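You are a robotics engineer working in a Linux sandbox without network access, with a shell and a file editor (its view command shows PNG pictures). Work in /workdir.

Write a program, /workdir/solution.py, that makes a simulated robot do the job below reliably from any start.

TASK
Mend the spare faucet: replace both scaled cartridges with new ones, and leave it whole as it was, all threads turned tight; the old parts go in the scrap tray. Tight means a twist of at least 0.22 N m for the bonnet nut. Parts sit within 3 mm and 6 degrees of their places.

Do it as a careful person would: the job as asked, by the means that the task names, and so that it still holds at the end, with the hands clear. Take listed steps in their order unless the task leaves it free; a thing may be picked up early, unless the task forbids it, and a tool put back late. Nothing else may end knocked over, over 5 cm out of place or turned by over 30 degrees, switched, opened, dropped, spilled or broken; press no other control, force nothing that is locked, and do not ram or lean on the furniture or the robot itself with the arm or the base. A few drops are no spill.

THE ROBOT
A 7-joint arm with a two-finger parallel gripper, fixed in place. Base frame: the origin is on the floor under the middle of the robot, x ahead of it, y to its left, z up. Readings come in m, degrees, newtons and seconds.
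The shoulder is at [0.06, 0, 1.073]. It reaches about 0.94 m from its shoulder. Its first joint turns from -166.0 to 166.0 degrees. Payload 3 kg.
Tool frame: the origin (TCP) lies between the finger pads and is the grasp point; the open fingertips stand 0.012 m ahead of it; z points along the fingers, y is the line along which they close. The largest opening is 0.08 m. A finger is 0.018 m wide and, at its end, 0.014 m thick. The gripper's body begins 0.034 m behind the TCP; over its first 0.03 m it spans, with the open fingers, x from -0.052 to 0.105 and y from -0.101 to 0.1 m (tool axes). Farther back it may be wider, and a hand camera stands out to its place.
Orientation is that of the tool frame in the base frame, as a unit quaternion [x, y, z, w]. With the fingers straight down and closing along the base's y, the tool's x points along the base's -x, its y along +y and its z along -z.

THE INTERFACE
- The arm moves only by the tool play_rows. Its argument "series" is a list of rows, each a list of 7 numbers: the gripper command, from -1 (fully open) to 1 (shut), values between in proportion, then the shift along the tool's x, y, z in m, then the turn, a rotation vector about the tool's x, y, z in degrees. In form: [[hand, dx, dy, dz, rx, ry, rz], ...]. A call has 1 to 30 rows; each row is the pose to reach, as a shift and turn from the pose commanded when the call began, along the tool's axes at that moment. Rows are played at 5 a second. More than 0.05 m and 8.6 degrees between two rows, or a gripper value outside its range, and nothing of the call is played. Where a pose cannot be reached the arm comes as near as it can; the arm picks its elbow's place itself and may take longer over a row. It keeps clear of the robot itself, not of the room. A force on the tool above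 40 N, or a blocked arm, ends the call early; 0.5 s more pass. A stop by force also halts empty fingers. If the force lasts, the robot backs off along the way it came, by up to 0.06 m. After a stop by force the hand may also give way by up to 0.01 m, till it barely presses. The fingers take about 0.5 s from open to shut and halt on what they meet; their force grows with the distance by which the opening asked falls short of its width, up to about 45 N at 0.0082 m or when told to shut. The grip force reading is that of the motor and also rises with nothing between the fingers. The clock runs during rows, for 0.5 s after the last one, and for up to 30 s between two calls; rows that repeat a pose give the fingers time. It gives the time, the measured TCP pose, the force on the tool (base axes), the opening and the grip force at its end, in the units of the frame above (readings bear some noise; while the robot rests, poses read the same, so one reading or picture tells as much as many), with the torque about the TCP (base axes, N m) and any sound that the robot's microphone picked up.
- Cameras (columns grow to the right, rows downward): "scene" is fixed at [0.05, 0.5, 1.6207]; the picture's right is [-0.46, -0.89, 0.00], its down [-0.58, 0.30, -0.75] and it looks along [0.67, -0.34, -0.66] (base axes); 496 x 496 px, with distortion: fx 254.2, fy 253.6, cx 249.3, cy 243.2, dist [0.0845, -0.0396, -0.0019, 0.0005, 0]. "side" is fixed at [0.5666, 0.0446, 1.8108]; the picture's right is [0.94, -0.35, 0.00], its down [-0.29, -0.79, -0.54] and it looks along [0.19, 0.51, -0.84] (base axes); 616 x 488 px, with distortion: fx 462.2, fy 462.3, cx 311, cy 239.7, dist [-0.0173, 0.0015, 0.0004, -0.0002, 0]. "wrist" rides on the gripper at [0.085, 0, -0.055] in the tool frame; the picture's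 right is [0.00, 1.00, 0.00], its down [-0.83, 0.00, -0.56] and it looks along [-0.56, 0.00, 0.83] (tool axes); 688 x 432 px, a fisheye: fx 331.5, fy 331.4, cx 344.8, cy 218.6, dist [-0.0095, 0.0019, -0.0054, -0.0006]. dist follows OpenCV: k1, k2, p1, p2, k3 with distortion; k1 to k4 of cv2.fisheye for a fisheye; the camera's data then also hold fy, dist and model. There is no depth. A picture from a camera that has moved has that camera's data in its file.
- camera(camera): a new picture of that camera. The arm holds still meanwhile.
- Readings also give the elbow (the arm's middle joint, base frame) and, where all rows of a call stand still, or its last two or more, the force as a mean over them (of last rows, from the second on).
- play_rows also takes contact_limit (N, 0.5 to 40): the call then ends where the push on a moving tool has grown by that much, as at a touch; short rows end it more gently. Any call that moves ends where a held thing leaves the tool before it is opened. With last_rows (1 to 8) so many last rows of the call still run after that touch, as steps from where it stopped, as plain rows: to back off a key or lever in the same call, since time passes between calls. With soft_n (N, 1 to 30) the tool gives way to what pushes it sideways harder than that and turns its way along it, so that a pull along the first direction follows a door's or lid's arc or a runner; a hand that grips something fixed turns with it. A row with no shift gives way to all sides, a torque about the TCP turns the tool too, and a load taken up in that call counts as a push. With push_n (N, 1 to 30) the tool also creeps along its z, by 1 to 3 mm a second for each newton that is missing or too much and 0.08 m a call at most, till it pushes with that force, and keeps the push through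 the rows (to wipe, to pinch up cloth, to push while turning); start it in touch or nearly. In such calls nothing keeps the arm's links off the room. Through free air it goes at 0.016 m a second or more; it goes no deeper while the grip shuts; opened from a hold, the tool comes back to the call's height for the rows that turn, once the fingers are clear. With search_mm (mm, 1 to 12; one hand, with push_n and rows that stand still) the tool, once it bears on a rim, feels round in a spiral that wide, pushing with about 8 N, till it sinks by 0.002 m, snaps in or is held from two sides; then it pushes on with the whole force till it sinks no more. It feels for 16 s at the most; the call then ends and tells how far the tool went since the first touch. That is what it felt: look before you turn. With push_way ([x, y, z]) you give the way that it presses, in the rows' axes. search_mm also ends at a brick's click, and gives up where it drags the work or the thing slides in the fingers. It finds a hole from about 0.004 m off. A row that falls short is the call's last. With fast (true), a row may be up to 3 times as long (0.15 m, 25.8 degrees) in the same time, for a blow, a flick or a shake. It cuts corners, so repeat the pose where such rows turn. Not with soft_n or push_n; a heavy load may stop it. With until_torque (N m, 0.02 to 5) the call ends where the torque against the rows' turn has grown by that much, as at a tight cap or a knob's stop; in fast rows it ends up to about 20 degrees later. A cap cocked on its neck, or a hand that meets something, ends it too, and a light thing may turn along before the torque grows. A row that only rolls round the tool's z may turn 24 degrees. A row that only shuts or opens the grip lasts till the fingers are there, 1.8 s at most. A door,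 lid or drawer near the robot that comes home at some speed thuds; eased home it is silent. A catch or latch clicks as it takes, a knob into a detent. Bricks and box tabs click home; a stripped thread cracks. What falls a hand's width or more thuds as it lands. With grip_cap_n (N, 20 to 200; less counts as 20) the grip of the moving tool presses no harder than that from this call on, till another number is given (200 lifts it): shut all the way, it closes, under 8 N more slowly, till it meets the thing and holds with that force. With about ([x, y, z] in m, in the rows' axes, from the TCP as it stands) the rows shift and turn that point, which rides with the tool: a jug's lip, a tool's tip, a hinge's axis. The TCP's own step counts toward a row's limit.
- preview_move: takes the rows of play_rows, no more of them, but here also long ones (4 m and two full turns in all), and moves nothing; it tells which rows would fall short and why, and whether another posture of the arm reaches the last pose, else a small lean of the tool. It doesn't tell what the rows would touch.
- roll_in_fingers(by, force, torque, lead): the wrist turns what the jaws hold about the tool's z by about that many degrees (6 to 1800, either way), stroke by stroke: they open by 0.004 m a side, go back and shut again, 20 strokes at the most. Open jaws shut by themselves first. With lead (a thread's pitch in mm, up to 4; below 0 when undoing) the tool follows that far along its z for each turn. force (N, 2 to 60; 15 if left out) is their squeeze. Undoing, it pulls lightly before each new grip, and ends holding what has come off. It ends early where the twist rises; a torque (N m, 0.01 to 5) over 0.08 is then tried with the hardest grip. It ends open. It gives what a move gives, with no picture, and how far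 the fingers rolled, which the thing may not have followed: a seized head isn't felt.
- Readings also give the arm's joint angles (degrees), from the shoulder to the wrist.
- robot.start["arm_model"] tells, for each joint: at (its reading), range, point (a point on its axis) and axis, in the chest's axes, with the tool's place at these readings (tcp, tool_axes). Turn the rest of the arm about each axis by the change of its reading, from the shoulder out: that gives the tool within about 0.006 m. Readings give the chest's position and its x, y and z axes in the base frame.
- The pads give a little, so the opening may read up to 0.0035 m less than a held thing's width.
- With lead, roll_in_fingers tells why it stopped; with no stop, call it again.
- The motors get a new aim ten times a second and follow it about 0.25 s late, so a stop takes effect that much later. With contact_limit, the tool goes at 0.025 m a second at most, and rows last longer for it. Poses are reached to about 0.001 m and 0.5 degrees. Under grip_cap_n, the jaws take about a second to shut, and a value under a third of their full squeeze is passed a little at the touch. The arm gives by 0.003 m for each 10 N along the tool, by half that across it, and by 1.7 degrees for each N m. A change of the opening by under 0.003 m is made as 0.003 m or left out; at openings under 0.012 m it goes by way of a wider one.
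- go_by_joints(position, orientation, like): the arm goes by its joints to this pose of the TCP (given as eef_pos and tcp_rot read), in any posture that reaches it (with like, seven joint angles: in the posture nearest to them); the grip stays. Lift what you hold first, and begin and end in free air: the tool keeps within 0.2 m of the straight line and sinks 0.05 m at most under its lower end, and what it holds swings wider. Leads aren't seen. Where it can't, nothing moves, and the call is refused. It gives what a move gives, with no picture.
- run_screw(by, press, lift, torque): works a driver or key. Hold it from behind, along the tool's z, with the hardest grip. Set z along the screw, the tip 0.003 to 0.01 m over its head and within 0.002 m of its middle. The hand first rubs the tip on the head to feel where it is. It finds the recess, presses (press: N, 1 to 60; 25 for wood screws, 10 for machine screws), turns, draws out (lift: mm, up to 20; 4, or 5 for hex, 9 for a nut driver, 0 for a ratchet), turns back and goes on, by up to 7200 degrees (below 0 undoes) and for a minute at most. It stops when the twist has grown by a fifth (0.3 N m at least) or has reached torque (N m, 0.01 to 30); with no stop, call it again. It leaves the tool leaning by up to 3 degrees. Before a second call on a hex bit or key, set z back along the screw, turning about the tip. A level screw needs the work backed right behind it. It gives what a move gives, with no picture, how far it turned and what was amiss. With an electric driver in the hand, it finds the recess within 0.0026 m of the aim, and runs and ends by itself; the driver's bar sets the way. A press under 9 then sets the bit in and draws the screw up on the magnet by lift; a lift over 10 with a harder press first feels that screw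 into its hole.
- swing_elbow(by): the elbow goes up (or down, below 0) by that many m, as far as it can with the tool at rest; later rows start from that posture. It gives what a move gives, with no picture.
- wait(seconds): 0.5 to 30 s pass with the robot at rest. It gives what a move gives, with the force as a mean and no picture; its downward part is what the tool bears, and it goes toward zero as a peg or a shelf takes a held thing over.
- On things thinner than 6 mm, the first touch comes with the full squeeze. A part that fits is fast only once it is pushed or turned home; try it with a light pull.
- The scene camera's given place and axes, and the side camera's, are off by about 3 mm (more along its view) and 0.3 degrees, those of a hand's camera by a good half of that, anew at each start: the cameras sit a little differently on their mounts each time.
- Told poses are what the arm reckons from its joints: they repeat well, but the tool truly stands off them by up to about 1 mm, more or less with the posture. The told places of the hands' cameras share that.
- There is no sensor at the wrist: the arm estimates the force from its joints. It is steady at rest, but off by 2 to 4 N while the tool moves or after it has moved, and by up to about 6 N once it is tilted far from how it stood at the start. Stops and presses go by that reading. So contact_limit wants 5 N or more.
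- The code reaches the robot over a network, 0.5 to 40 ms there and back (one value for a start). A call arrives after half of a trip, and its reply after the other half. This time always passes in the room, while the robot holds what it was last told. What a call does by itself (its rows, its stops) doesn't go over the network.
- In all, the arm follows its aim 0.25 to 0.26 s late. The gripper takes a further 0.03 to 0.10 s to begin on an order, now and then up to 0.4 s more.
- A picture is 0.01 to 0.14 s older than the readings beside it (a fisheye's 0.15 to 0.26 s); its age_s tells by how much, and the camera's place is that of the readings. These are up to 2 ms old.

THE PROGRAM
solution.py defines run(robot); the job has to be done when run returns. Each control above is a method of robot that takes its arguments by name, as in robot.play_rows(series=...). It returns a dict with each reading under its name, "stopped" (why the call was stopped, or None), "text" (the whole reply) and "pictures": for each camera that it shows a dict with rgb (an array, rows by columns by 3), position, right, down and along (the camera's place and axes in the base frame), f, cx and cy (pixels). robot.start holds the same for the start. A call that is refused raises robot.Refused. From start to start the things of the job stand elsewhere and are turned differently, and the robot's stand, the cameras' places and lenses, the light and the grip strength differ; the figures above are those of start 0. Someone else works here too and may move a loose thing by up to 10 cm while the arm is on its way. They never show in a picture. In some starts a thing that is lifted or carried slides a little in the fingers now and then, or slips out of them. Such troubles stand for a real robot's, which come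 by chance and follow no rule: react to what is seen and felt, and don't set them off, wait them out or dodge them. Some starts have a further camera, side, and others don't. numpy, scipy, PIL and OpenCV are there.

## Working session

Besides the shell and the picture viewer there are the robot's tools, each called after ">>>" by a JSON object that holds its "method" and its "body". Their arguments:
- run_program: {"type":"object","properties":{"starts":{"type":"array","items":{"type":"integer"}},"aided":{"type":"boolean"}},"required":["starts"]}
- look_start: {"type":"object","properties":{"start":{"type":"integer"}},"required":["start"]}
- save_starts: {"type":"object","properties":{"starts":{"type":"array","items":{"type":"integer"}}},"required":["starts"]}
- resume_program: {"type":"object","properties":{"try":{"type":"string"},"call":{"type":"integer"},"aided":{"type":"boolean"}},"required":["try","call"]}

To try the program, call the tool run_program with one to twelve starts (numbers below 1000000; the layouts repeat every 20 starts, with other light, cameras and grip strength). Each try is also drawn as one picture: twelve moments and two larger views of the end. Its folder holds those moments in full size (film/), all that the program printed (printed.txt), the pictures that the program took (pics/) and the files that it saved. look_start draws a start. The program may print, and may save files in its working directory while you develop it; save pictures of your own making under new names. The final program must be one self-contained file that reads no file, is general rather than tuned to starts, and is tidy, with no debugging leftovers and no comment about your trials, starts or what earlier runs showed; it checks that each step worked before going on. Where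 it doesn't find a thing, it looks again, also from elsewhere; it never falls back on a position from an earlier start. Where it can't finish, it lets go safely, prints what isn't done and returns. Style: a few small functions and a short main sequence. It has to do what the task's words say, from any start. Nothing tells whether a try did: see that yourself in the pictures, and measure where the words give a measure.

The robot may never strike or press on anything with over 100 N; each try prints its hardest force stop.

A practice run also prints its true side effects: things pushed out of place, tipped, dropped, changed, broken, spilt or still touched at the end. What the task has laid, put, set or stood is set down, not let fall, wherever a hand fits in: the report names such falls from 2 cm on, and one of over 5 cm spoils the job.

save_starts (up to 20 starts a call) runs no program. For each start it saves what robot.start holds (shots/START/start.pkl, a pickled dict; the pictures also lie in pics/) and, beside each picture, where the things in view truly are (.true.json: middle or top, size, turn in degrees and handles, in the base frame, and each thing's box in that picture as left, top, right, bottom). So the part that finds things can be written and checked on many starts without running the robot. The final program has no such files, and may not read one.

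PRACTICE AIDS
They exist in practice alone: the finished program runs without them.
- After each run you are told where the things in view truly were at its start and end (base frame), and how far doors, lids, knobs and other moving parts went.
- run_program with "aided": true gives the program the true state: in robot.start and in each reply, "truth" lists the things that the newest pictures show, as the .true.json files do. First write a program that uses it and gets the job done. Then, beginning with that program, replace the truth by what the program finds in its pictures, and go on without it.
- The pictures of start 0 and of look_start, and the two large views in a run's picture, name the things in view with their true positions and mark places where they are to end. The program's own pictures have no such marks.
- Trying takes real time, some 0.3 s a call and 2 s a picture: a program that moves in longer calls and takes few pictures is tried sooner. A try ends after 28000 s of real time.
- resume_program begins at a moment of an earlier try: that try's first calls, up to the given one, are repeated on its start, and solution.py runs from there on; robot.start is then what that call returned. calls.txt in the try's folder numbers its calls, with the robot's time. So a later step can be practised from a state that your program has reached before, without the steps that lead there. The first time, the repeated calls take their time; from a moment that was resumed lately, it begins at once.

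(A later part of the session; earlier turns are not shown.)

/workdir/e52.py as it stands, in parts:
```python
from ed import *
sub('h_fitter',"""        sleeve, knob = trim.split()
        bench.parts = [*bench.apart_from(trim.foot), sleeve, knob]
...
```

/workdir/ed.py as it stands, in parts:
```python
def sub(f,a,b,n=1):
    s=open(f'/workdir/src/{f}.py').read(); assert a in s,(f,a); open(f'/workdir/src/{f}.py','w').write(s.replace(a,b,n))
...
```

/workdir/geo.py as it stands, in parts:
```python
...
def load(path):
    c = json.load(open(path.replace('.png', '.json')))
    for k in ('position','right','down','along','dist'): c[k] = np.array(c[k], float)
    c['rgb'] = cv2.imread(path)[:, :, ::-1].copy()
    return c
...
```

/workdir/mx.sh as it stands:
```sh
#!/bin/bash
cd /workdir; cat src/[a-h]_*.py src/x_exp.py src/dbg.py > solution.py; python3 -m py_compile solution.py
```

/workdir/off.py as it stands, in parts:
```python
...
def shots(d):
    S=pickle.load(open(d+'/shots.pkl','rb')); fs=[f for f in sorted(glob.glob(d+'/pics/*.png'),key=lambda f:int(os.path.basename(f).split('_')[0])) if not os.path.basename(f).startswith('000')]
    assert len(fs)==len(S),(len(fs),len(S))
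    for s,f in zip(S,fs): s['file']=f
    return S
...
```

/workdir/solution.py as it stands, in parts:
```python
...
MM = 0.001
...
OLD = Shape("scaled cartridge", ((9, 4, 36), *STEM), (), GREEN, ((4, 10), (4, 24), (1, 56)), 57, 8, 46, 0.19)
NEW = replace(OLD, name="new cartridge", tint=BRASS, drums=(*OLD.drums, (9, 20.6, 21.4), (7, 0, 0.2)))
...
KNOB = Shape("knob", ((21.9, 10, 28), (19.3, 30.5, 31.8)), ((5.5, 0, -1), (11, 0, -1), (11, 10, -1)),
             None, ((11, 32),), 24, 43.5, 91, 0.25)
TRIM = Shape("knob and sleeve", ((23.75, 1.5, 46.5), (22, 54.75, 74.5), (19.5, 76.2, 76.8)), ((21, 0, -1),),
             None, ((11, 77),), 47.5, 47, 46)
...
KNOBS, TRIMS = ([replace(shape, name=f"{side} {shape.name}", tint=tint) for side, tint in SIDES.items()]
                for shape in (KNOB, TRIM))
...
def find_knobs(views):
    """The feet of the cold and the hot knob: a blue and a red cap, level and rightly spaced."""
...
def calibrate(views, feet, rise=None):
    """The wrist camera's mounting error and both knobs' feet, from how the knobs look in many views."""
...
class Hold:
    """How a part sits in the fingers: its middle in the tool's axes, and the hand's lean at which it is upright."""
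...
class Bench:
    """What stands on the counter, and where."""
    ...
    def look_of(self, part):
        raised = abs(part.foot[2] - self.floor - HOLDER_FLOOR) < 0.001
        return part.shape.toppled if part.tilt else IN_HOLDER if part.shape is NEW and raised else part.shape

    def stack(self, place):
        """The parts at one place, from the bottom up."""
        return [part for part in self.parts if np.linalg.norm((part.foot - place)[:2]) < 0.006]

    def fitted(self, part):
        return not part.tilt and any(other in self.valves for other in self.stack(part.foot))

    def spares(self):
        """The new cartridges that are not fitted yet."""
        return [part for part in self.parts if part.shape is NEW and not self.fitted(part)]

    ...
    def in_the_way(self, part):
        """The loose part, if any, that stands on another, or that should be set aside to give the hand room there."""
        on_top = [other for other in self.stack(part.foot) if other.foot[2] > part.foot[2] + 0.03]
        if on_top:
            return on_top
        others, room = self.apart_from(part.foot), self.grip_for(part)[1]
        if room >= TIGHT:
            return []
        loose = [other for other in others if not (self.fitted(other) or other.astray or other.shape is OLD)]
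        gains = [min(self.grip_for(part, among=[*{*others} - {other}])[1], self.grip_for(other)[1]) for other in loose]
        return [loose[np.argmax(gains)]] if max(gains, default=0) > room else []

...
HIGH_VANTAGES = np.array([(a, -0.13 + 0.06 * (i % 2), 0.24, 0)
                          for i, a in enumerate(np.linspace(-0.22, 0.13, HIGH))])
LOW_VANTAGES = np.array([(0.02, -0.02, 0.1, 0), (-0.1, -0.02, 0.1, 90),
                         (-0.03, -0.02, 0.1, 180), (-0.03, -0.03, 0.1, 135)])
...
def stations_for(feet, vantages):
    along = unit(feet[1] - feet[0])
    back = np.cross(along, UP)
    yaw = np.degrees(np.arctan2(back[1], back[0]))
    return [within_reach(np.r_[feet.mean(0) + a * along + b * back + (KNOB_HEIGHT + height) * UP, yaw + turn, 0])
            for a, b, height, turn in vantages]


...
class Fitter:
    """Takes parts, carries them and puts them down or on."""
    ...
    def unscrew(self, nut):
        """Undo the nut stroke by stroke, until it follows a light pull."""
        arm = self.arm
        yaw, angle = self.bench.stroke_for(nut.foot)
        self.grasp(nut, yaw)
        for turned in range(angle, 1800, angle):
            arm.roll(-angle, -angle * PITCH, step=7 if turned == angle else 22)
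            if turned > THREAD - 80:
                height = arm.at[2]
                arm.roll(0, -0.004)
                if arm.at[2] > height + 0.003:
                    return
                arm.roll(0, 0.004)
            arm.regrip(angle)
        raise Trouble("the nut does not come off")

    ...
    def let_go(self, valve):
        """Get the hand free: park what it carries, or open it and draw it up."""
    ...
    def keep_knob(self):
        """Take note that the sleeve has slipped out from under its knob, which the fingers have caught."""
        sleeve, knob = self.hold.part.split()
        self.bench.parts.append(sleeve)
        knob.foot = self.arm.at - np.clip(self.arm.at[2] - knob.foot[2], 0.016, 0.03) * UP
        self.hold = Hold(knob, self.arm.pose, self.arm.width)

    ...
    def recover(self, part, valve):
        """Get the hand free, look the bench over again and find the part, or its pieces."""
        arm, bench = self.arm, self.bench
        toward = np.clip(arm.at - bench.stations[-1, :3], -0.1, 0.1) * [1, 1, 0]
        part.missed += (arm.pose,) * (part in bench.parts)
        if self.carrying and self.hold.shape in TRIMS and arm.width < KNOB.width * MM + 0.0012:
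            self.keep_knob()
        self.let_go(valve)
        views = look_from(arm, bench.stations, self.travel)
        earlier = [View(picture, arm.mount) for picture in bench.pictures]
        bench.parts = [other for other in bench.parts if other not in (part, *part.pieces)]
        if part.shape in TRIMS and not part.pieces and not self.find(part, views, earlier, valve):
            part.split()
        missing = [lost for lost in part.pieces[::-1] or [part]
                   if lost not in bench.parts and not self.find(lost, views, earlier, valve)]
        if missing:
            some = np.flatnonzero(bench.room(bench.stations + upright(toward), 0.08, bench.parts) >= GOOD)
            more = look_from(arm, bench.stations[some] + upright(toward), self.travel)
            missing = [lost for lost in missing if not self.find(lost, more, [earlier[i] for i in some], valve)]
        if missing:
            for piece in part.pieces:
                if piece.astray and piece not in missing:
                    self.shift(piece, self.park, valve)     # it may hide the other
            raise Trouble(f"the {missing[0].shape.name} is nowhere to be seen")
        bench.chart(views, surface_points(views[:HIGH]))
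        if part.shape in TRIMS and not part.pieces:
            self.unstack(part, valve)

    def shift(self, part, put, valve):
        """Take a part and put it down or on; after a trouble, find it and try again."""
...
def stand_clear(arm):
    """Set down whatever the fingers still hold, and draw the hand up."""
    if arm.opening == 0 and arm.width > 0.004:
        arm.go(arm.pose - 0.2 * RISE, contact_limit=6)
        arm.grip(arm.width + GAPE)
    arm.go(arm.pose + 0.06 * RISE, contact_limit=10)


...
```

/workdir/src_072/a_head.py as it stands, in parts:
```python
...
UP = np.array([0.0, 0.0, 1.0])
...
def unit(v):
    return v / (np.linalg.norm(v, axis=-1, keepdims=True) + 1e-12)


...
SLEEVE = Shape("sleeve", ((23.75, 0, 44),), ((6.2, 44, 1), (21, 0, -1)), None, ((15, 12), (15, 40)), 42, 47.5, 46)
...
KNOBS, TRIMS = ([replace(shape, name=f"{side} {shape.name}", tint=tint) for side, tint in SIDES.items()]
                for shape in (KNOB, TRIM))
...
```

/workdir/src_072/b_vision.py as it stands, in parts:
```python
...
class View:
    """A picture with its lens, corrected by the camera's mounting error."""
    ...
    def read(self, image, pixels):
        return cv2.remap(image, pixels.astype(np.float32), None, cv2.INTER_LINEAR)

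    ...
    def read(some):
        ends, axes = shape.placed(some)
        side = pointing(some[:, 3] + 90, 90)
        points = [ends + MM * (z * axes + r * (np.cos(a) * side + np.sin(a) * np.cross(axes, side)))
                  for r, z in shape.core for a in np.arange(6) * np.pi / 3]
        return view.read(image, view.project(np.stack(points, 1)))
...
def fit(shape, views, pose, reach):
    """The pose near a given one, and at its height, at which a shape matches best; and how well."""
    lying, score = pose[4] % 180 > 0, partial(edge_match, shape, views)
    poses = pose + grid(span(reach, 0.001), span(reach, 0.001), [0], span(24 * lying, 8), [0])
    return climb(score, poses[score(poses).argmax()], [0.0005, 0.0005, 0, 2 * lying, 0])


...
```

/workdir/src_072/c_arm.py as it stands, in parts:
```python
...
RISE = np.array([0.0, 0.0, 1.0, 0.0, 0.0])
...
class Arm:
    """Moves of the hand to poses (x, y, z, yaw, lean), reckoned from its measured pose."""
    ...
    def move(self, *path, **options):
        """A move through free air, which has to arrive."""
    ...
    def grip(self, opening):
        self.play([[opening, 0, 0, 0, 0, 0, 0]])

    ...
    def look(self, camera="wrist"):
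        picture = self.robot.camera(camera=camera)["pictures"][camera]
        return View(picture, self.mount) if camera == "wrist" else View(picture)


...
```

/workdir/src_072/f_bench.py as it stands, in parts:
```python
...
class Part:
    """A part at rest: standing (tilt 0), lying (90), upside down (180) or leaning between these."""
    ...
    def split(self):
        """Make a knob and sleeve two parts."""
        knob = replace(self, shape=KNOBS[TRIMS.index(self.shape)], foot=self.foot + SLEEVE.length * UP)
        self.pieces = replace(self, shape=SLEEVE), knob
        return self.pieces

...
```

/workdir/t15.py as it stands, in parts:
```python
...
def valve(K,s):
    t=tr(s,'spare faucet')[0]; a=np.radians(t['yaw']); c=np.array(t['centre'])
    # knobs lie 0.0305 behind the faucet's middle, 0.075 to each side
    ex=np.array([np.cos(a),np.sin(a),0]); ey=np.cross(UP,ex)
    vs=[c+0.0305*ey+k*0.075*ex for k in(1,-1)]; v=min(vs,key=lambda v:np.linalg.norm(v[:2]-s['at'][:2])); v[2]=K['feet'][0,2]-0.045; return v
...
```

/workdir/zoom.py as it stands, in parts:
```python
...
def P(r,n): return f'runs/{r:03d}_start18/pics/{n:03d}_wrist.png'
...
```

View /workdir/v/a.png

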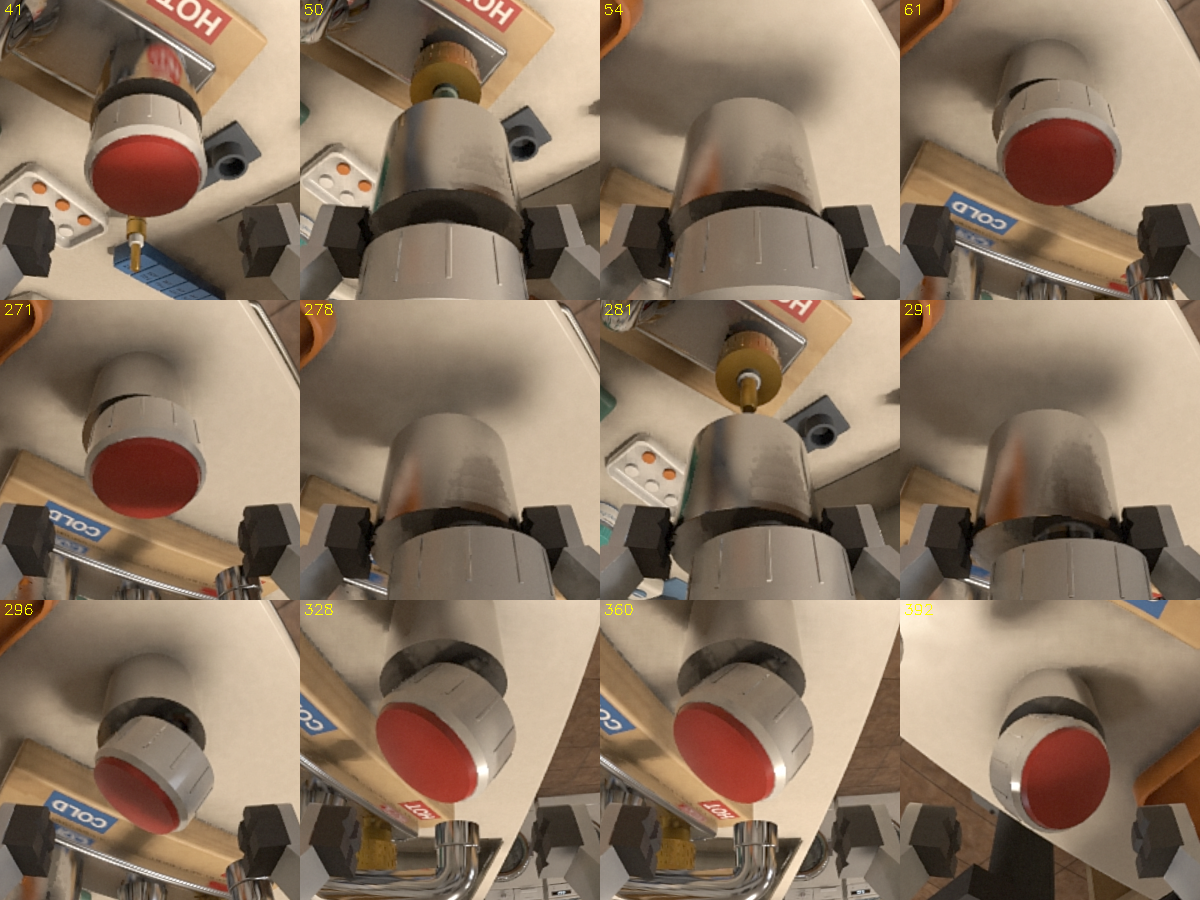

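```bash
cd /workdir && cat e49.py | head -40; cat src/a_head.py | sed -n 25,149p
```

```text
from ed import *
between('f_bench', '''        others, radius = self.apart_from(part.foot), part.shape.radius
        shifts = grid(''', '''    def needed(''', '''        others, shape = self.apart_from(part.foot), part.shape
        shifts = upright(0.04 * pointing(np.arange(0, 360, 15), 90))
        spare = depth_inside(self.free(others))[cells(shape.spine(part.pose + shifts))].min(0) - shape.radius
        aside = span(0.5 * shape.radius, 0.5 * shape.radius)
        x, y, along, yaw, lean = grid(aside, aside, [-0.005, -0.025] if shape.slender else [0],
                                      bearing(part.foot) + span(190, 10), LEANS[::2]).T
        top = 2 * part.middle - part.foot + np.c_[x, y, 0 * x] + along[:, None] * pointing(part.heading, part.tilt)
        starts = np.c_[top + FINGERTIP * pointing(yaw, lean) + 0.009 * pointing(yaw, lean - 90 * np.sign(lean)) * (lean != 0)[:, None], yaw, lean]
        cost = np.abs(lean) / 60 + 100 * np.hypot(x, y)
        best = np.argsort(cost - ROOM_WORTH[self.access(starts, 0, others)])[:40]
        starts, ends = np.broadcast_arrays(starts[best, None], starts[best, None] + shifts)
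        room = np.min([self.access(poses.reshape(-1, 5), 0, others) for poses in np.linspace(starts, ends, 3)], 0)
        room = room.reshape(len(best), -1) * (spare > 0)
        best = np.unravel_index((ROOM_WORTH[room] - cost[best, None] + 150 * spare.clip(0, 0.02)).argmax(), room.shape)
        return starts[best], ends[best], room[best]

''')
    return v / (np.linalg.norm(v, axis=-1, keepdims=True) + 1e-12)


def square_to(v, axis):
    """The direction nearest to v that is square to an axis."""
    return unit(v - (v * axis).sum(-1, keepdims=True) * axis)


def pointing(heading, tilt):
    """The direction that leans from straight up toward a heading."""
    heading, tilt = np.broadcast_arrays(np.radians(heading), np.radians(tilt))
    return np.stack([np.sin(tilt) * np.cos(heading), np.sin(tilt) * np.sin(heading), np.cos(tilt)], -1)


def in_batches(function, rows, size=2000):
    return np.concatenate([function(some) for some in np.array_split(rows, len(rows) // size + 1)])


def grid(*axes):
    return np.stack(np.meshgrid(*axes, indexing="ij"), -1).reshape(-1, len(axes))


def span(half, step):
    n = int(np.ceil(half / step - 1e-6))
    return np.arange(-n, n + 1) * step


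# ---------------------------------------------------------------- the parts

@dataclass(frozen=True)
class Shape:
    """A turned part. Lengths are in mm, heights from its lower end.

    Its pose is the place that it rests on (x, y, z), the heading of its top, and its tilt.
    """
    name: str
    drums: tuple        # (radius, low, high) of each cylinder
    holes: tuple        # (radius, height, facing up or down) of rims that show from one end only
    tint: tuple
    core: tuple         # (radius, height) of rings that lie in the tinted stuff
    grip: float         # where the fingers take it
    width: float        # how wide it is there
    seat: float         # its height above the counter when it is fitted
    match: float = 0.33     # how well its edges have to show
    spacing: float = 4.0    # of the edge points along its flanks

    @property
    def length(self):
        return max(high for _, _, high in self.drums) * MM

    @property
    def radius(self):
        return max(r for r, _, _ in self.drums) * MM

    @property
    def slender(self):
        return self.length > 4 * self.radius

    @property
    def kernel(self):
        """A standing shape that lies inside this one, whichever way that rests."""
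        half = min(self.radius, self.length / 2) / MM
        return replace(self, drums=((half, 0, 2 * half),), core=((0.7 * half, half), (0.3 * half, half)))

    @cached_property
    def toppled(self):
        """How it looks lying down: the gleam along a cartridge drowns its rims."""
        return replace(self, spacing=1.0) if self.slender else self

    def rise(self, tilt):
        """How high its middle is above what it rests on."""
        rims = [(0, 0), *[(r, z) for r, z, _ in self.holes], *[(r, z) for r, *ends in self.drums for z in ends]]
        cos, sin = np.cos(np.radians(tilt)), np.abs(np.sin(np.radians(tilt)))
        return np.max([cos * (self.length / 2 - z * MM) + sin * r * MM for r, z in rims], 0)

    def drift(self, tilt, tip):
        """How far it shifts as it tips into a tilt."""
        return -self.rise(tilt) * np.tan(np.radians(tip))

    def placed(self, poses):
        """Its lower end and its axis at each pose."""
        axes = pointing(poses[..., 3], poses[..., 4])
        return poses[..., :3] + self.rise(poses[..., 4:]) * UP - axes * self.length / 2, axes

    def spine(self, poses):
        """Points along its axis at each pose, up to a radius from its ends."""
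        ends, axes = self.placed(poses)
        inset = min(self.radius, self.length / 2)
        return np.linspace(ends + inset * axes, ends + (self.length - inset) * axes, 5)

    @cached_property
    def edges(self):
        """Radius, height, angle, facing and kind (0 rim, 1 hole, 2 flank) of edge points."""
        def ring(r, z, face, kind):
            return [(r * MM, z * MM, a, face, kind) for a in np.linspace(-np.pi, np.pi, int(8 + 1.3 * r), False)]
        points = [p for r, z, face in self.holes for p in ring(r, z, face, 1)]
        for r, low, high in self.drums:
            points += ring(r, low, -1, 0) + ring(r, high, 1, 0)
            points += [(r * MM, z * MM, side, 0, 2) for z in np.arange(low + 2, high, self.spacing) for side in (-1, 1)]
        return np.array(points, np.float32).T


STEM = ((6, 36, 43.75), (4, 44, 68.5))
OLD = Shape("scaled cartridge", ((9, 4, 36), *STEM), (), GREEN, ((4, 10), (4, 24), (1, 56)), 57, 8, 46, 0.19)
NEW = replace(OLD, name="new cartridge", tint=BRASS, drums=(*OLD.drums, (9, 20.6, 21.4), (7, 0, 0.2)))
IN_HOLDER = replace(NEW, drums=((13.25, 2, 18), (9, 23, 36), *STEM), holes=((10.5, 18, 1),), core=((4, 30), (1, 56)))
BOSS = Shape("valve body", ((13.55, 13, 24.25),), ((10.5, 24, 1),), BRASS, ((12, 24),), 0, 0, 46, 0.19)
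NUT = Shape("bonnet nut", ((17.8, 0, 27),), ((6.6, 27, 1), (14, 0, -1)), BRASS, ((13, 26), (13, 12)), 26, 35, 58)
SLEEVE = Shape("sleeve", ((23.75, 0, 44),), ((6.2, 44, 1), (21, 0, -1)), None, ((15, 12), (15, 40)), 42, 47.5, 46)
KNOB = Shape("knob", ((21.9, 10, 28), (19.3, 30.5, 31.8)), ((5.5, 0, -1), (11, 0, -1), (11, 10, -1)),
             None, ((11, 32),), 24, 43.5, 91, 0.25)
TRIM = Shape("knob and sleeve", ((23.75, 1.5, 46.5), (22, 54.75, 74.5), (19.5, 76.2, 76.8)), ((21, 0, -1),),
             None, ((11, 77),), 47.5, 47, 46)
SIDES = {"cold": BLUE, "hot": RED}
KNOBS, TRIMS = ([replace(shape, name=f"{side} {shape.name}", tint=tint) for side, tint in SIDES.items()]
                for shape in (KNOB, TRIM))
GLASS_BOWL = Shape("glass bowl", ((64, 0, 52),), (), None, (), 0, 0, 0)       # with a margin
GLASS_FOOT = replace(GLASS_BOWL, drums=((47.5, 12, 13),))      # all that shows of it
KNOB_SPACING = 0.150
KNOB_HEIGHT = 0.034
HOLDER_FLOOR, TRAY_FLOOR = 0.006, 0.004
BOARD_TOP, DECK_TOP = 0.030, 0.046
PITCH = 0.002 / 360     # of the nut's thread, for each degree
THREAD = 1080           # degrees from its start to its end
FULL_TWIST = 0.4        # N m; tight is 0.22, and the reading is rough
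```

```bash
cd /workdir && sed -n 55,175p src/b_vision.py; grep -l "sleeve does not go on" runs/*/printed.txt | tr '\n' ' '
```

```text
    def sharp(self):
        """Edges as doubled directions, about 1 long on any clear edge."""
        image = cv2.GaussianBlur(np.sqrt(np.float32(self.rgb) / 255 + 0.02), (0, 0), 0.9)
        gx, gy = cv2.Sobel(image, -1, 1, 0) / 8, cv2.Sobel(image, -1, 0, 1) / 8
        xx, yy, xy = (gx * gx).sum(2), (gy * gy).sum(2), (gx * gy).sum(2)
        scale = 2 * cv2.GaussianBlur(xx + yy, (0, 0), 3) + 0.012 ** 2
        return np.dstack([xx - yy, 2 * xy]) / scale[..., None]

    @cached_property
    def soft(self):
        return 2 * cv2.GaussianBlur(self.sharp, (0, 0), 2.0)


def has_tint(chroma, tint):
    return np.hypot(*np.moveaxis((chroma - tint[:2]) / tint[2:], -1, 0)) < 1


def outline(shape, view, poses):
    """Pixels, directions and visibility of a shape's edge points at many poses."""
    r, z, angle, face, kind = shape.edges
    ends, axes = (v[:, None].astype(np.float32) for v in shape.placed(poses))
    to_eye = view.eye.astype(np.float32) - ends
    near = square_to(to_eye, axes)
    side, away, above = np.cross(axes, near), (to_eye * near).sum(-1), (to_eye * axes).sum(-1)
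    angle = np.where(kind == 2, angle * np.arccos(r / np.maximum(away, r)), angle)
    cos, sin = np.cos(angle)[..., None], np.sin(angle)[..., None]
    points = ends + z[:, None] * axes + r[:, None] * (cos * near + sin * side)
    along = np.where((kind == 2)[:, None], axes, cos * side - sin * near)
    pixels = view.project(points)
    seen = (face * (above - z) > 0) | ((kind != 1) & (away * cos[..., 0] > 0.99 * r))
    return pixels, unit(view.project(points + 0.0005 * along) - pixels), seen


def without(view, parts):
    """The view with some parts painted over."""
    rgb = view.rgb.copy()
    for part in parts:
        pixels = outline(part.shape, view, part.pose[None])[0][0]
        cv2.fillConvexPoly(rgb, cv2.convexHull(np.int32(pixels.round())), (128, 128, 128))
    return View({**view.picture, "rgb": rgb}, view.mount)


def agreement(view, pixels, way, soft=False):
    """About 1 where the picture has an edge that runs the given way, else 0 or less."""
    edge = view.read(view.soft if soft else view.sharp, pixels)
    return edge[..., 0] * (way[..., 1] ** 2 - way[..., 0] ** 2) - 2 * edge[..., 1] * way[..., 0] * way[..., 1]


def better_half(scores):
    """The mean over the better half of the views: the others may have the thing hidden."""
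    return np.sort(scores, 0)[len(scores) // 2:].mean(0)


def edge_match(shape, views, poses, soft=False):
    """How well the pictures' edges follow the shape at each pose: about 0 for none, 1 for all."""
    def score(view, some):
        pixels, way, seen = outline(shape, view, some)
        return (agreement(view, pixels, way, soft) * seen).sum(1) / seen.sum(1)
    return better_half([in_batches(partial(score, view), poses) for view in views])


def read_core(shape, view, image, poses):
    """What an image shows at points inside the shape, at each pose."""
    def read(some):
        ends, axes = shape.placed(some)
        side = pointing(some[:, 3] + 90, 90)
        points = [ends + MM * (z * axes + r * (np.cos(a) * side + np.sin(a) * np.cross(axes, side)))
                  for r, z in shape.core for a in np.arange(6) * np.pi / 3]
        return view.read(image, view.project(np.stack(points, 1)))
    return in_batches(read, poses)


def tint_match(shape, views, poses):
    """The share of the shape that shows its colour, at each pose."""
    return better_half([has_tint(read_core(shape, view, view.chroma, poses), shape.tint).mean(1) for view in views])


def colouring(shape, views, poses):
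    """How far colour bears out each pose of a cartridge, whose edges alone tell little; 1 for other shapes."""
    return np.minimum(1.25 * tint_match(shape, views, poses), 1) if shape.slender else np.ones(len(poses))


def lacks_cap(shape, views, pose):
    """Whether the pictures that face a knob's top miss its coloured cap."""
    facing = [view for view in views if unit(view.eye - pose[:3] - shape.length * UP) @ pointing(*pose[3:]) > 0.4]
    return shape in (*KNOBS, *TRIMS) and bool(facing) and tint_match(shape, facing, pose[None])[0] < 0.25


def novelty(shape, views, earlier, poses):
    """The share of the shape that looks different from earlier pictures, at each pose."""
    def shades(view):
        return np.log(np.float32(read_core(shape, view, view.smooth, poses)) + 25)
    changes = (shades(now) - shades(then) for now, then in zip(views, earlier))
    return better_half([(np.abs(change).max(2) > 0.13).mean(1) for change in changes])


def blobs(view, tint):
    """Rays through the patches of one colour."""
    mask = has_tint(view.chroma, tint) & (view.rgb.max(2) > 35)
    _, _, stats, middles = cv2.connectedComponentsWithStats(mask.astype(np.uint8))
    middles = middles[1:][stats[1:, cv2.CC_STAT_AREA] > 12]
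    return view.rays(middles) if len(middles) else []


def upright(places):
    return np.concatenate([places, 0 * places[..., :2]], -1)


def find_knobs(views):
    """The feet of the cold and the hot knob: a blue and a red cap, level and rightly spaced."""
    pairs = []
    for view in views:
        for blue in blobs(view, BLUE):
            for red in blobs(view, RED):
                rays = np.array([blue / -blue[2], red / -red[2]])
                feet = view.eye + rays * KNOB_SPACING / np.linalg.norm(rays[0] - rays[1]) - KNOB.length * UP
                if max(blue[2], red[2]) < 0 and slack(upright(feet)).min() > -0.1 and feet[:, 2].min() > 0.7:
                    pairs.append(feet)
    if not pairs:
        return None, 0
    shifts = grid(span(0.009, 0.003), span(0.009, 0.003), [0.0])
runs/048_start508/printed.txt runs/064_start564/printed.txt runs/064_start566/printed.txt runs/073_start594/printed.txt 
```

```bash
cd /workdir && sed -n 175,244p src/b_vision.py | grep -A16 -E 'def (fit|climb|search)' | head -70; cat off.py | head -20; grep -n "def load" -A8 lib0.py geo.py off.py | head -14; ls -d runs/0[4-7]*/ | sed 's/_start.*//' | sort | uniq -c | awk '$1>5' | tr '\n' ' '; sed -n 234,268p src/f_bench.py
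```

```text
def climb(score, start, steps, rounds=40):
    """The nearby maximum of a score that takes many points at once."""
    moves = grid(*[[0, -step, step] if step else [0] for step in steps])
    best = np.array(start, float)
    for scale in (1, 0.5, 0.25, 0.125):
        for _ in range(rounds):
            scores = score(best + moves * scale)
            best = best + moves[scores.argmax()] * scale
            if scores.argmax() == 0:
                break
    return best, scores.max()


def fit(shape, views, pose, reach):
    """The pose near a given one, and at its height, at which a shape matches best; and how well."""
    lying, score = pose[4] % 180 > 0, partial(edge_match, shape, views)
    poses = pose + grid(span(reach, 0.001), span(reach, 0.001), [0], span(24 * lying, 8), [0])
    return climb(score, poses[score(poses).argmax()], [0.0005, 0.0005, 0, 2 * lying, 0])


def likeliest(poses, likely, least, most):
    """At most so many of the poses that are likely enough, and at least one."""
    return poses[np.argsort(-likely)[:np.clip((likely > least).sum(), 1, most)]]


def search(score, poses, likely=1.0, play=0.0):
    """The best matches among the likely ones of many poses, as (pose, match); heights may be off by some play."""
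    likely = np.broadcast_to(likely, len(poses))
    poses, likely, found = poses[likely > 0.4], likely[likely > 0.4], []
    scores = score(poses, soft=True) * likely if len(poses) else []
    while len(poses) and len(found) < 5:
        best = poses[scores.argmax()]
        found.append(climb(score, best, [0.002, 0.002, play, 6 * (best[4] % 180 > 0), 0], 3))
        apart = np.linalg.norm((poses - best) / [0.02, 0.02, 0.02, 60, 60], axis=1) > 1
        poses, scores = poses[apart], scores[apart]
    return found


def calibrate(views, feet, rise=None):
    """The wrist camera's mounting error and both knobs' feet, from how the knobs look in many views."""
    sights = []
    for view in views:
import glob,pickle,json,time,sys,os
from geo import load
def src(*names): return ''.join(open(f'/workdir/{os.environ.get("SRC","src")}/{n}.py').read() for n in names)
def shots(d):
    S=pickle.load(open(d+'/shots.pkl','rb')); fs=[f for f in sorted(glob.glob(d+'/pics/*.png'),key=lambda f:int(os.path.basename(f).split('_')[0])) if not os.path.basename(f).startswith('000')]
    assert len(fs)==len(S),(len(fs),len(S))
    for s,f in zip(S,fs): s['file']=f
    return S
def tr(s,name): return [t for t in s['truth'] if name in t['name'] and 'centre' in t]
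geo.py:3:def load(path):
geo.py-4-    c = json.load(open(path.replace('.png', '.json')))
geo.py-5-    for k in ('position','right','down','along','dist'): c[k] = np.array(c[k], float)
geo.py-6-    c['rgb'] = cv2.imread(path)[:, :, ::-1].copy()
geo.py-7-    return c
geo.py-8-def project(c, P):
geo.py-9-    P = np.asarray(P, float); q = (P - c['position']) @ np.array([c['right'], c['down'], c['along']]).T
geo.py-10-    x, y, z = q[..., 0], q[..., 1], q[..., 2]; k = c['dist']
geo.py-11-    if c['model'] == 'fisheye':
     10 runs/040       8 runs/041       8 runs/042      10 runs/048      12 runs/053       6 runs/054       6 runs/055      12 runs/057      10 runs/058       8 runs/062       8 runs/063      12 runs/064      12 runs/070      12 runs/072      12 runs/073 
    def strays(self, shape, views, earlier):
        """Where a shape shows, at rest in any way, that the earlier pictures do not have there; as (pose, match)."""
        def score(poses, soft=False):
            gain = edge_match(shape, views, poses, soft) - edge_match(shape, earlier, poses, soft).clip(0)
            return gain * (poses[:, 2] > self.floor - 0.003)
        places = [self.places(shape, self.around & ~self.bare, rise) for rise in (0.012, BOARD_TOP, DECK_TOP)]
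        places = np.vstack([self.places(shape, self.around, 0), *places])
        tinted = shape.tint in (BRASS, GREEN)
        places = likeliest(places, novelty(shape.kernel, views, earlier, places), 0.5, 8000 if tinted else 1500)
        if tinted:
            places = likeliest(places, tint_match(shape.kernel, views, places), 0.4, 1500)
        steps = {0: 360} if shape in TRIMS else {0: 360, 90: 15, 180: 360}
        steps.update({40: 30, 140: 30} if shape in (SLEEVE, *KNOBS) else {})
        rests = [(heading, tilt) for tilt, step in steps.items() for heading in range(0, 360, step)]
        poses = np.vstack([places + [0, 0, 0, *rest] for rest in rests])
        apart = ~relief([part.bar for part in self.parts])[cells(shape.spine(poses))].any(0)
        likely = novelty(shape, views, earlier, poses) * colouring(shape, views, poses)
        return search(score, poses, likely * apart, 0.003)

    def whereabouts(self, part, views, earlier, valve):
        """The pose of a missing part, if it shows: where it was, on the valve, or anywhere else."""
        shape = part.shape
        seats = np.r_[valve.foot[:2], self.floor + shape.seat * MM, 0, 0] + np.outer(np.arange(0, 0.025, 0.002), RISE)
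        found = search(partial(edge_match, shape, views), seats, play=0.001)
        found += [fit(self.look_of(part), views, part.pose, 0.004)] * (not self.fitted(part))
        rest = [[without(view, self.parts) for view in some] for some in (views, earlier)]
        found += self.strays(shape.toppled, *rest)
        found += self.standing_spares(rest[0]) if shape is NEW else []
        found = [(pose, match * colouring(shape, views, pose[None])[0]) for pose, match in found]
        say('found', shape.name, *[np.r_[pose, match] for pose, match in sorted(found, key=lambda item: -item[1])[:4]])
        return self.best_of([(pose, match - 0.08 * len(part.misses_at(pose))) for pose, match in found
                             if match > shape.match and not lacks_cap(shape, views, pose)])[0]

    def shows_tray(self, view, spot):
```

```bash
cd /workdir && cat > t96.py <<'EOF'
from kit import *
from multiprocessing import Pool
def offs(v,pose,side):
    sl,kn=Part(TRIMS[side],pose[:3]).split()
    k,km=fit(kn.shape,[v],kn.pose,0.008); s,sm=fit(SLEEVE,[v],sl.pose,0.008)
    r=unit(np.array(v.picture['right'])*[1,1,0]); d=(k-s)[:3]*1000
    return d@r, d@np.cross(UP,r), km, sm
def job(d):
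    cv2.setNumThreads(1); out=[]
    try: S={s['call']:s for s in shots(d)}; K=pickle.load(open(d+'/keep.pkl','rb'))
    except Exception as e: return []
    log=open(d+'/log.txt').read()
    bad=[int(m) for m in re.findall(r'#(\d+) \[\d+\] TROUBLE.*sleeve does not go on',log)]
    for n,side,pose in re.findall(r'#(\d+) \[\d+\] see (\w+) knob and sleeve (\[.*?\])',log):
        s=S[int(n)]; v=View(load(s['file']),K['mount']); pose=np.array(eval(pose))
        kind=s['tag'].split()[0]+('0' if pose[2]>0.89 else '')
        out.append((d[5:],int(n),side,kind,*offs(v,pose,side=='hot'),any(0<b-int(n)<25 for b in bad)))
    return out
if __name__=='__main__':
    ds=[d for r in ('048','053','057','064','070') for d in sorted(glob.glob(f'runs/{r}_*'))]
    with Pool(2) as P: R=sum(P.map(job,ds),[])
    pickle.dump(R,open('v/offs.pkl','wb'))
    for kind in ('grasp0','set','grasp'):
        a=np.array([r[4:8] for r in R if r[3]==kind]); print(kind,len(a),'med',np.median(a,0),'pct',np.percentile(np.hypot(a[:,0],a[:,1]),[50,75,90,95,100]))
    for r in R:
        if np.hypot(r[4],r[5])>1.6 or r[8]: print(*r[:4],np.array(r[4:8]),r[8])
EOF
time python3 t96.py | head -70
```

```text
grasp0 114 med [0.255 0.482 0.623 0.378] pct [0.75  7.378 7.668 7.751 7.916]
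set 96 med [-0.094  0.503  0.65   0.448] pct [0.895 1.309 1.695 2.634 7.614]
grasp 114 med [-0.026  0.533  0.647  0.439] pct [0.961 1.314 1.842 5.162 7.917]
048_start500 35 hot grasp0 [0.173 7.836 0.617 0.317] False
048_start500 274 cold grasp0 [0.255 7.71  0.65  0.365] False
048_start501 34 hot grasp0 [0.033 7.331 0.58  0.316] False
048_start502 228 cold grasp0 [-0.093  7.634  0.649  0.336] False
048_start504 225 cold grasp0 [-0.03   7.593  0.637  0.371] False
048_start504 399 cold grasp [-0.029  7.034  0.727  0.397] False
048_start506 645 cold grasp [0.846 1.771 0.626 0.47 ] False
048_start507 35 hot grasp0 [-0.218  7.722  0.546  0.354] False
048_start508 35 hot grasp0 [-0.274  7.11   0.619  0.326] False
048_start508 271 hot grasp [ 4.181 -0.98   0.253  0.579] False
048_start509 34 hot grasp0 [-0.482  7.809  0.574  0.319] False
048_start509 240 cold grasp0 [-0.093  7.713  0.584  0.316] False
053_start508 35 hot grasp0 [-0.207  7.24   0.688  0.347] False
053_start510 50 hot set [-1.724  0.904  0.646  0.5  ] False
053_start510 209 hot grasp [-1.687  0.793  0.689  0.495] False
053_start511 34 hot grasp0 [-0.239  7.466  0.708  0.376] False
053_start513 35 hot grasp0 [0.044 7.396 0.6   0.366] False
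053_start514 50 hot set [-1.041  1.334  0.668  0.428] False
053_start514 252 cold grasp0 [0.22  7.796 0.583 0.388] False
053_start515 34 hot grasp0 [-0.65   7.801  0.583  0.304] False
053_start515 250 cold grasp0 [0.113 7.682 0.629 0.35 ] False
053_start516 34 hot grasp0 [-0.116  7.513  0.652  0.35 ] False
053_start517 49 hot set [-2.91   0.264  0.668  0.495] False
053_start517 212 hot grasp [0.092 7.116 0.74  0.449] False
053_start517 234 cold grasp0 [0.36  7.504 0.582 0.364] False
053_start519 34 hot grasp0 [0.178 7.514 0.652 0.381] False
053_start519 235 cold grasp0 [0.152 7.701 0.679 0.381] False
053_start519 250 cold set [ 1.797 -0.159  0.752  0.475] False
053_start519 494 cold grasp [ 1.734 -0.346  0.784  0.47 ] False
057_start520 34 hot grasp0 [-0.229  7.421  0.634  0.35 ] False
057_start520 265 hot grasp [0.165 6.771 0.78  0.392] False
057_start520 288 cold grasp0 [0.099 7.386 0.669 0.363] False
057_start521 34 hot grasp0 [0.041 7.506 0.562 0.325] False
057_start522 257 hot grasp [1.656 0.715 0.634 0.409] False
057_start524 277 cold grasp0 [0.312 7.71  0.608 0.365] False
057_start527 35 hot grasp0 [-0.466  7.276  0.627  0.389] False
057_start528 243 cold set [-2.525  0.257  0.694  0.462] False
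057_start528 412 cold grasp [0.138 7.916 0.635 0.384] False
057_start533 373 cold grasp0 [0.033 7.916 0.636 0.388] False
057_start535 35 hot grasp0 [0.255 7.546 0.617 0.397] False
064_start560 49 hot set [-1.641  0.172  0.612  0.426] False
064_start560 246 hot grasp [-1.098  1.499  0.583  0.401] False
064_start560 270 cold grasp0 [0.031 7.579 0.636 0.324] False
064_start564 51 hot set [2.965 1.278 0.647 0.406] False
064_start564 225 hot grasp [2.719 1.387 0.654 0.403] True
064_start564 249 hot set [6.873 2.381 0.706 0.368] False
064_start565 206 hot grasp [-0.103  7.736  0.59   0.362] False
064_start566 230 hot grasp [-1.227  0.24   0.69   0.462] True
064_start566 252 hot set [-5.639 -1.43   0.607  0.376] False
064_start567 35 hot grasp0 [0.009 7.353 0.686 0.368] False
064_start568 248 hot grasp [-0.805  1.919  0.647  0.42 ] False
064_start569 34 hot grasp0 [-0.032  7.563  0.614  0.363] False
064_start570 50 hot set [-1.093  1.198  0.632  0.46 ] False
064_start570 229 hot grasp [-1.066  1.333  0.713  0.481] False
064_start571 327 cold grasp0 [-0.205  7.466  0.633  0.344] False
064_start571 341 cold set [-1.352  1.027  0.689  0.429] False
064_start571 578 cold grasp [-1.345  0.945  0.63   0.419] False
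070_start574 49 hot set [-1.622  0.619  0.624  0.477] False
070_start576 34 hot grasp0 [-0.104  7.601  0.728  0.353] False
070_start578 34 hot grasp0 [-0.03   7.518  0.618  0.333] False
070_start580 34 hot grasp0 [0.077 7.606 0.617 0.288] False
070_start580 237 cold grasp0 [0.458 7.805 0.619 0.341] False
070_start581 34 hot grasp0 [0.22  7.035 0.645 0.341] False
070_start581 215 hot grasp [-1.368  0.878  0.58   0.461] False
070_start583 269 cold set [-0.055  7.614  0.686  0.408] False
070_start583 427 cold grasp [0.127 7.517 0.67  0.402] False
real	0m10.958s
user	0m16.602s
sys	0m1.884s
```

```bash
cd /workdir && sed -n 250,257p runs/073_start594/calls.txt && cat > src/x_exp.py <<'EOF'


def run(robot):
    arm = Arm(robot); arm.opening = 0
    print(arm.pose, arm.width)
    arm.look(); arm.grip(OPENING); arm.look()
    arm.move(arm.pose + 0.0575 * RISE, step=0.015); arm.look(); robot.wait(seconds=2); arm.look()
OPENING = 0.060
EOF
./mx.sh
```

```text
250 472.0 s play_rows
251 472.0 s camera
252 473.2 s play_rows
253 476.2 s play_rows
254 477.2 s play_rows
255 478.7 s play_rows
256 478.7 s camera
257 479.8 s play_rows
```

>>> {"method": "resume_program", "body": {"try": "073_start594", "call": 253}}

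```text
start 594: the program ran to its end; ended at 481 s after 7 calls; force stops 0; side effects: none; picture: runs/074_start594/film.png
truly, at the start (base frame, m): spare faucet middle [0.565, 0.457, 0.919], turned -73.0 degrees; brass cartridge middle [0.494, 0.672, 0.894], turned -77.0 degrees; trim sleeve middle [0.572, 0.537, 0.928], turned -73.0 degrees; brass cartridge middle [0.679, 0.653, 0.894], turned -16.0 degrees; trim sleeve middle [0.616, 0.394, 0.928], turned -73.0 degrees; hot knob middle [0.572, 0.537, 0.968], turned -73.0 degrees; cold knob middle [0.616, 0.394, 0.968], turned -73.0 degrees; scrap tray top [0.565, 0.233, 0.864], turned -94.0 degrees; scrap tray middle [0.565, 0.233, 0.872], turned -94.0 degrees; salt crock middle [0.768, 0.235, 0.898], turned -90.0 degrees
truly, at the end (base frame, m): spare faucet middle [0.565, 0.458, 0.919], turned -73.0 degrees; brass cartridge middle [0.494, 0.672, 0.894], turned -77.0 degrees; trim sleeve middle [0.5, 0.356, 0.882], turned -74.0 degrees; brass cartridge middle [0.571, 0.538, 0.94], turned -15.0 degrees; trim sleeve middle [0.615, 0.395, 0.928], turned -73.0 degrees; bonnet nut middle [0.571, 0.538, 0.931], turned -12.0 degrees; hot knob middle [0.499, 0.356, 0.923], turned -66.0 degrees; cold knob middle [0.615, 0.395, 0.968], turned -73.0 degrees; scaled cartridge middle [0.571, 0.236, 0.898], turned -71.0 degrees; scrap tray top [0.565, 0.233, 0.864], turned -94.0 degrees; scrap tray middle [0.565, 0.233, 0.872], turned -94.0 degrees; glass blending bowl middle [0.762, 0.372, 0.885], turned -90.0 degrees; top right bench drawer middle [0.616, 0.446, 0.714], slid to 0.0 (shut 0.0, open 0.359); salt crock middle [0.768, 0.235, 0.898], turned -90.0 degrees; cartridge holder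 middle [0.605, 0.645, 0.871], turned -90.0 degrees; vitamin tablet middle [0.726, 0.574, 0.867], turned -90.0 degrees
truly, parts that move: tablet press lever turns from 0 (shut) to 95 (open) degrees: 95 at the start, 95 to 95 on the way, 95 at the end; makeup mirror head turns from 0 (shut) to 35 (open) degrees: -0 at the start, -0 to -0 on the way, -0 at the end; saturday morning lid turns from 0 (shut) to 110 (open) degrees: -0 at the start, -0 to -0 on the way, -0 at the end; friday morning lid turns from 0 (shut) to 110 (open) degrees: -0 at the start, -0 to -0 on the way, -0 at the end; top right bench drawer slides from 0 (shut) to 359 (open) mm: 0 at the start, 0 to 0 on the way, 0 at the end; mirror dimmer turns from 0 (shut) to 120 (open) degrees: 0 at the start, 0 to 0 on the way, 0 at the end
[ 0.4954      0.3475      0.9075     52.31113747 -0.45990567] 0.0464
cpu 0
```

```bash
cd /workdir && sed -i 's/OPENING = 0.060/OPENING = 0.073/' src/x_exp.py && ./mx.sh
```

```text
(no output)
```

>>> {"method": "resume_program", "body": {"try": "073_start594", "call": 253}}

```text
start 594: the program ran to its end; ended at 481 s after 7 calls; force stops 0; side effects: none; picture: runs/075_start594/film.png
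truly, at the start (base frame, m): spare faucet middle [0.565, 0.457, 0.919], turned -73.0 degrees; brass cartridge middle [0.494, 0.672, 0.894], turned -77.0 degrees; trim sleeve middle [0.572, 0.537, 0.928], turned -73.0 degrees; brass cartridge middle [0.679, 0.653, 0.894], turned -16.0 degrees; trim sleeve middle [0.616, 0.394, 0.928], turned -73.0 degrees; hot knob middle [0.572, 0.537, 0.968], turned -73.0 degrees; cold knob middle [0.616, 0.394, 0.968], turned -73.0 degrees; scrap tray top [0.565, 0.233, 0.864], turned -94.0 degrees; scrap tray middle [0.565, 0.233, 0.872], turned -94.0 degrees; salt crock middle [0.768, 0.235, 0.898], turned -90.0 degrees
truly, at the end (base frame, m): spare faucet middle [0.565, 0.458, 0.919], turned -73.0 degrees; brass cartridge middle [0.494, 0.672, 0.894], turned -77.0 degrees; trim sleeve middle [0.499, 0.356, 0.882], turned -74.0 degrees; brass cartridge middle [0.571, 0.538, 0.94], turned -15.0 degrees; trim sleeve middle [0.615, 0.395, 0.928], turned -73.0 degrees; bonnet nut middle [0.571, 0.538, 0.931], turned -12.0 degrees; hot knob middle [0.487, 0.358, 0.921], turned -63.0 degrees; cold knob middle [0.615, 0.395, 0.968], turned -73.0 degrees; scaled cartridge middle [0.571, 0.236, 0.898], turned -71.0 degrees; scrap tray top [0.565, 0.233, 0.864], turned -94.0 degrees; scrap tray middle [0.565, 0.233, 0.872], turned -94.0 degrees; glass blending bowl middle [0.762, 0.372, 0.885], turned -90.0 degrees; top right bench drawer middle [0.616, 0.446, 0.714], slid to 0.0 (shut 0.0, open 0.359); salt crock middle [0.768, 0.235, 0.898], turned -90.0 degrees; cartridge holder middle [0.605, 0.645, 0.871], turned -90.0 degrees; vitamin tablet middle [0.726, 0.574, 0.867], turned -90.0 degrees
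truly, parts that move: top right bench drawer slides from 0 (shut) to 359 (open) mm: 0 at the start, 0 to 0 on the way, 0 at the end
[ 0.4954      0.3475      0.9075     52.31113747 -0.45990567] 0.0464
cpu 0
```

```bash
cd /workdir && sed -n 240,250p runs/073_start594/calls.txt | tr '\n' ';'; cat runs/073_start594/pics/003_wrist.json | cut -c1-600; echo; sed -n 1,30p src/b_vision.py; cat src/x_trim.py; cat mt.sh
```

```text
240 450.4 s play_rows;241 452.1 s play_rows;242 452.1 s camera;243 453.4 s play_rows;244 454.3 s play_rows;245 459.2 s play_rows;246 461.0 s play_rows;247 461.9 s play_rows;248 463.2 s play_rows;249 469.9 s play_rows;250 472.0 s play_rows;{"position": [0.4502, 0.1924, 1.2809], "right": [-0.2917, 0.9564, -0.002], "down": [0.791, 0.2425, 0.5618], "along": [0.5379, 0.1623, -0.8273], "f": 331.5, "cx": 344.8, "cy": 218.6, "fy": 331.4, "dist": [-0.0095, 0.0019, -0.0054, -0.0006], "model": "fisheye", "age_s": 0.172}



# ------------------------------------------------------------------- seeing

class View:
    """A picture with its lens, corrected by the camera's mounting error."""

    def __init__(self, picture, mount=np.zeros(6)):
        self.picture = picture
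        self.rgb = np.asarray(picture["rgb"], np.uint8)
        self.fisheye = picture.get("model") == "fisheye"
        self.dist = np.array(picture.get("dist", np.zeros(5)), float)
        self.focal = np.array([picture["f"], picture.get("fy", picture["f"])])
        self.centre = np.array([picture["cx"], picture["cy"]])
        self.remount(mount)

    def remount(self, mount):
        axes = np.array([self.picture[k] for k in ("right", "down", "along")], float)
        self.mount, self.eye = mount, self.picture["position"] + mount[:3] @ axes
        self.axes = Rotation.from_rotvec(mount[3:]).as_matrix() @ axes

    def project(self, points):
        q = (points - self.eye.astype(points.dtype)) @ self.axes.T.astype(points.dtype)
        x, y, z, k = q[..., 0], q[..., 1], q[..., 2], self.dist.tolist()
        r = np.hypot(x, y) + 1e-9
        t = np.minimum(np.arctan2(r, z), 1.5 if self.fisheye else 1.0)
        t = t if self.fisheye else np.tan(t)
        t2 = t * t
        bend = k[0] + t2 * (k[1] + t2 * (k[2] + t2 * k[3] if self.fisheye else k[4]))
        s = t * (1 + t2 * bend) / r


# ---- practice only: only the trims go off and on, and each falls once
DROPS = lambda pick: ['lift hot knob and', pick('set cold knob and', 'offer cold knob and')]
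Fitter.shift = _shift
def mend(fitter, valve):
    trim = fitter.bench.stack(valve.foot)[-1]
    try:
        fitter.shift(trim, fitter.park, valve); fitter.shift(trim, fitter.push_on, valve); say('SHIFTED'); print('ok')
    except Trouble as t:
        say('GAVE UP', t); print('gave up'); stand_clear(fitter.arm); fitter.hold = None
cd /workdir; cat src/[a-i]_*.py src/dbg.py src/x_drop.py src/x_trim.py | sed 's/for attempt in range(8)/for attempt in range(4)/; s/^\( *\)print(f"Trouble with.*/\1pass/' > solution.py; python3 -c "import ast;ast.parse(open('solution.py').read())"; wc -l solution.py
```

```bash
cd /workdir && cat > e56.py <<'EOF'
from ed import *
sub('h_fitter','''        if self.carrying and self.hold.shape in TRIMS and arm.width < KNOB.width * MM + 0.0012:
            self.keep_knob()
        self.let_go(valve)
''','''        self.let_go(valve)
''')
sub('h_fitter','''        arm = self.arm
        if self.carrying:
            at_valve''','''        arm = self.arm
        if self.carrying and self.hold.shape in TRIMS:
            self.hold.opening = 0.08    # the knob may overhang its sleeve, where a rising finger would tip it
            if arm.width < KNOB.width * MM + 0.0012:
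                self.keep_knob()
        if self.carrying:
            at_valve''')
sub('f_bench','''        found += [fit(self.look_of(part), views, part.pose, 0.004)] * (not self.fitted(part))
''','''        if not self.fitted(part):
            found.append(fit(self.look_of(part), views, part.pose, 0.02 if shape in KNOBS else 0.004))
''')
sub('f_bench','''        on_top = [other for other in self.stack(part.foot) if other.foot[2] > part.foot[2] + 0.03]''','''        on_top = [other for other in self.stack(part.foot, 0.022) if other.foot[2] > part.foot[2] + 0.03]''')
sub('f_bench','''    def stack(self, place):''','''    def stack(self, place, play=0.006):''')
sub('f_bench','''np.linalg.norm((part.foot - place)[:2]) < 0.006]''','''np.linalg.norm((part.foot - place)[:2]) < play]''')
EOF
PYTHONPATH=. python3 e56.py && cat > mh.py <<'EOF'
# practice build: resume 073_start594 at call 248 with the bench rebuilt from that try's survey pictures
import sys,pickle,base64,zlib,cv2,glob
from geo import load
pics=[]
for n in (3,5,8,10,12,14,17,19,23,25,28,30):
    p=load(f'runs/073_start594/pics/{n:03d}_wrist.png'); p['rgb']=cv2.imencode('.jpg',p['rgb'],[1,92])[1].tobytes()
    pics.append({k:(v.tolist() if hasattr(v,'tolist') else v) for k,v in p.items()})
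body=f'''
PICS = {base64.b85encode(pickle.dumps(pics))!r}
MODE = {sys.argv[1]!r}
def run(robot):
    import base64
    arm = Arm(robot); arm.opening = 0
    pics = pickle.loads(base64.b85decode(PICS))
    views = [View({{**p, 'rgb': cv2.imdecode(np.frombuffer(p['rgb'], np.uint8), 1)}}) for p in pics]
    feet, _ = find_knobs(views[3:6]); _, feet = calibrate(views, feet); arm.mount, feet = calibrate(views, feet, 0.951)
    bench = Bench(feet, np.array(stations_for(feet, HIGH_VANTAGES) + stations_for(feet, LOW_VANTAGES)), views)
    fitter = Fitter(arm, bench); valve = bench.valves[1]
    _, old, nut, trim = bench.stack(valve.foot)
    bench.parts.remove(max(bench.spares(), key=lambda p: p.foot[0])); old.shape = NEW
    bench.parts.append(Part(OLD, np.array([0.571, 0.236, 0.864])))
    bench.parts.remove(trim); trim.foot = arm.at - TRIM.grip * MM * UP; trim.yaw = arm.yaw
    fitter.hold = Hold(trim, arm.pose, arm.width)
    if MODE == 'split':
        find = Fitter.find
        Fitter.find = lambda self, part, *a: part.shape not in TRIMS and find(self, part, *a)
    fitter.shift(trim, fitter.push_on, valve); stand_clear(arm); print('done')
'''
open('solution.py','w').write(''.join(open(f).read() for f in sorted(glob.glob('src/[a-i]_*.py')))+body+open('src/dbg.py').read())
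EOF
python3 mh.py plain && python3 -m py_compile solution.py && ls -la solution.py
```

```text
-rw-r--r-- 1 agent agent 1137872 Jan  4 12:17 solution.py
```

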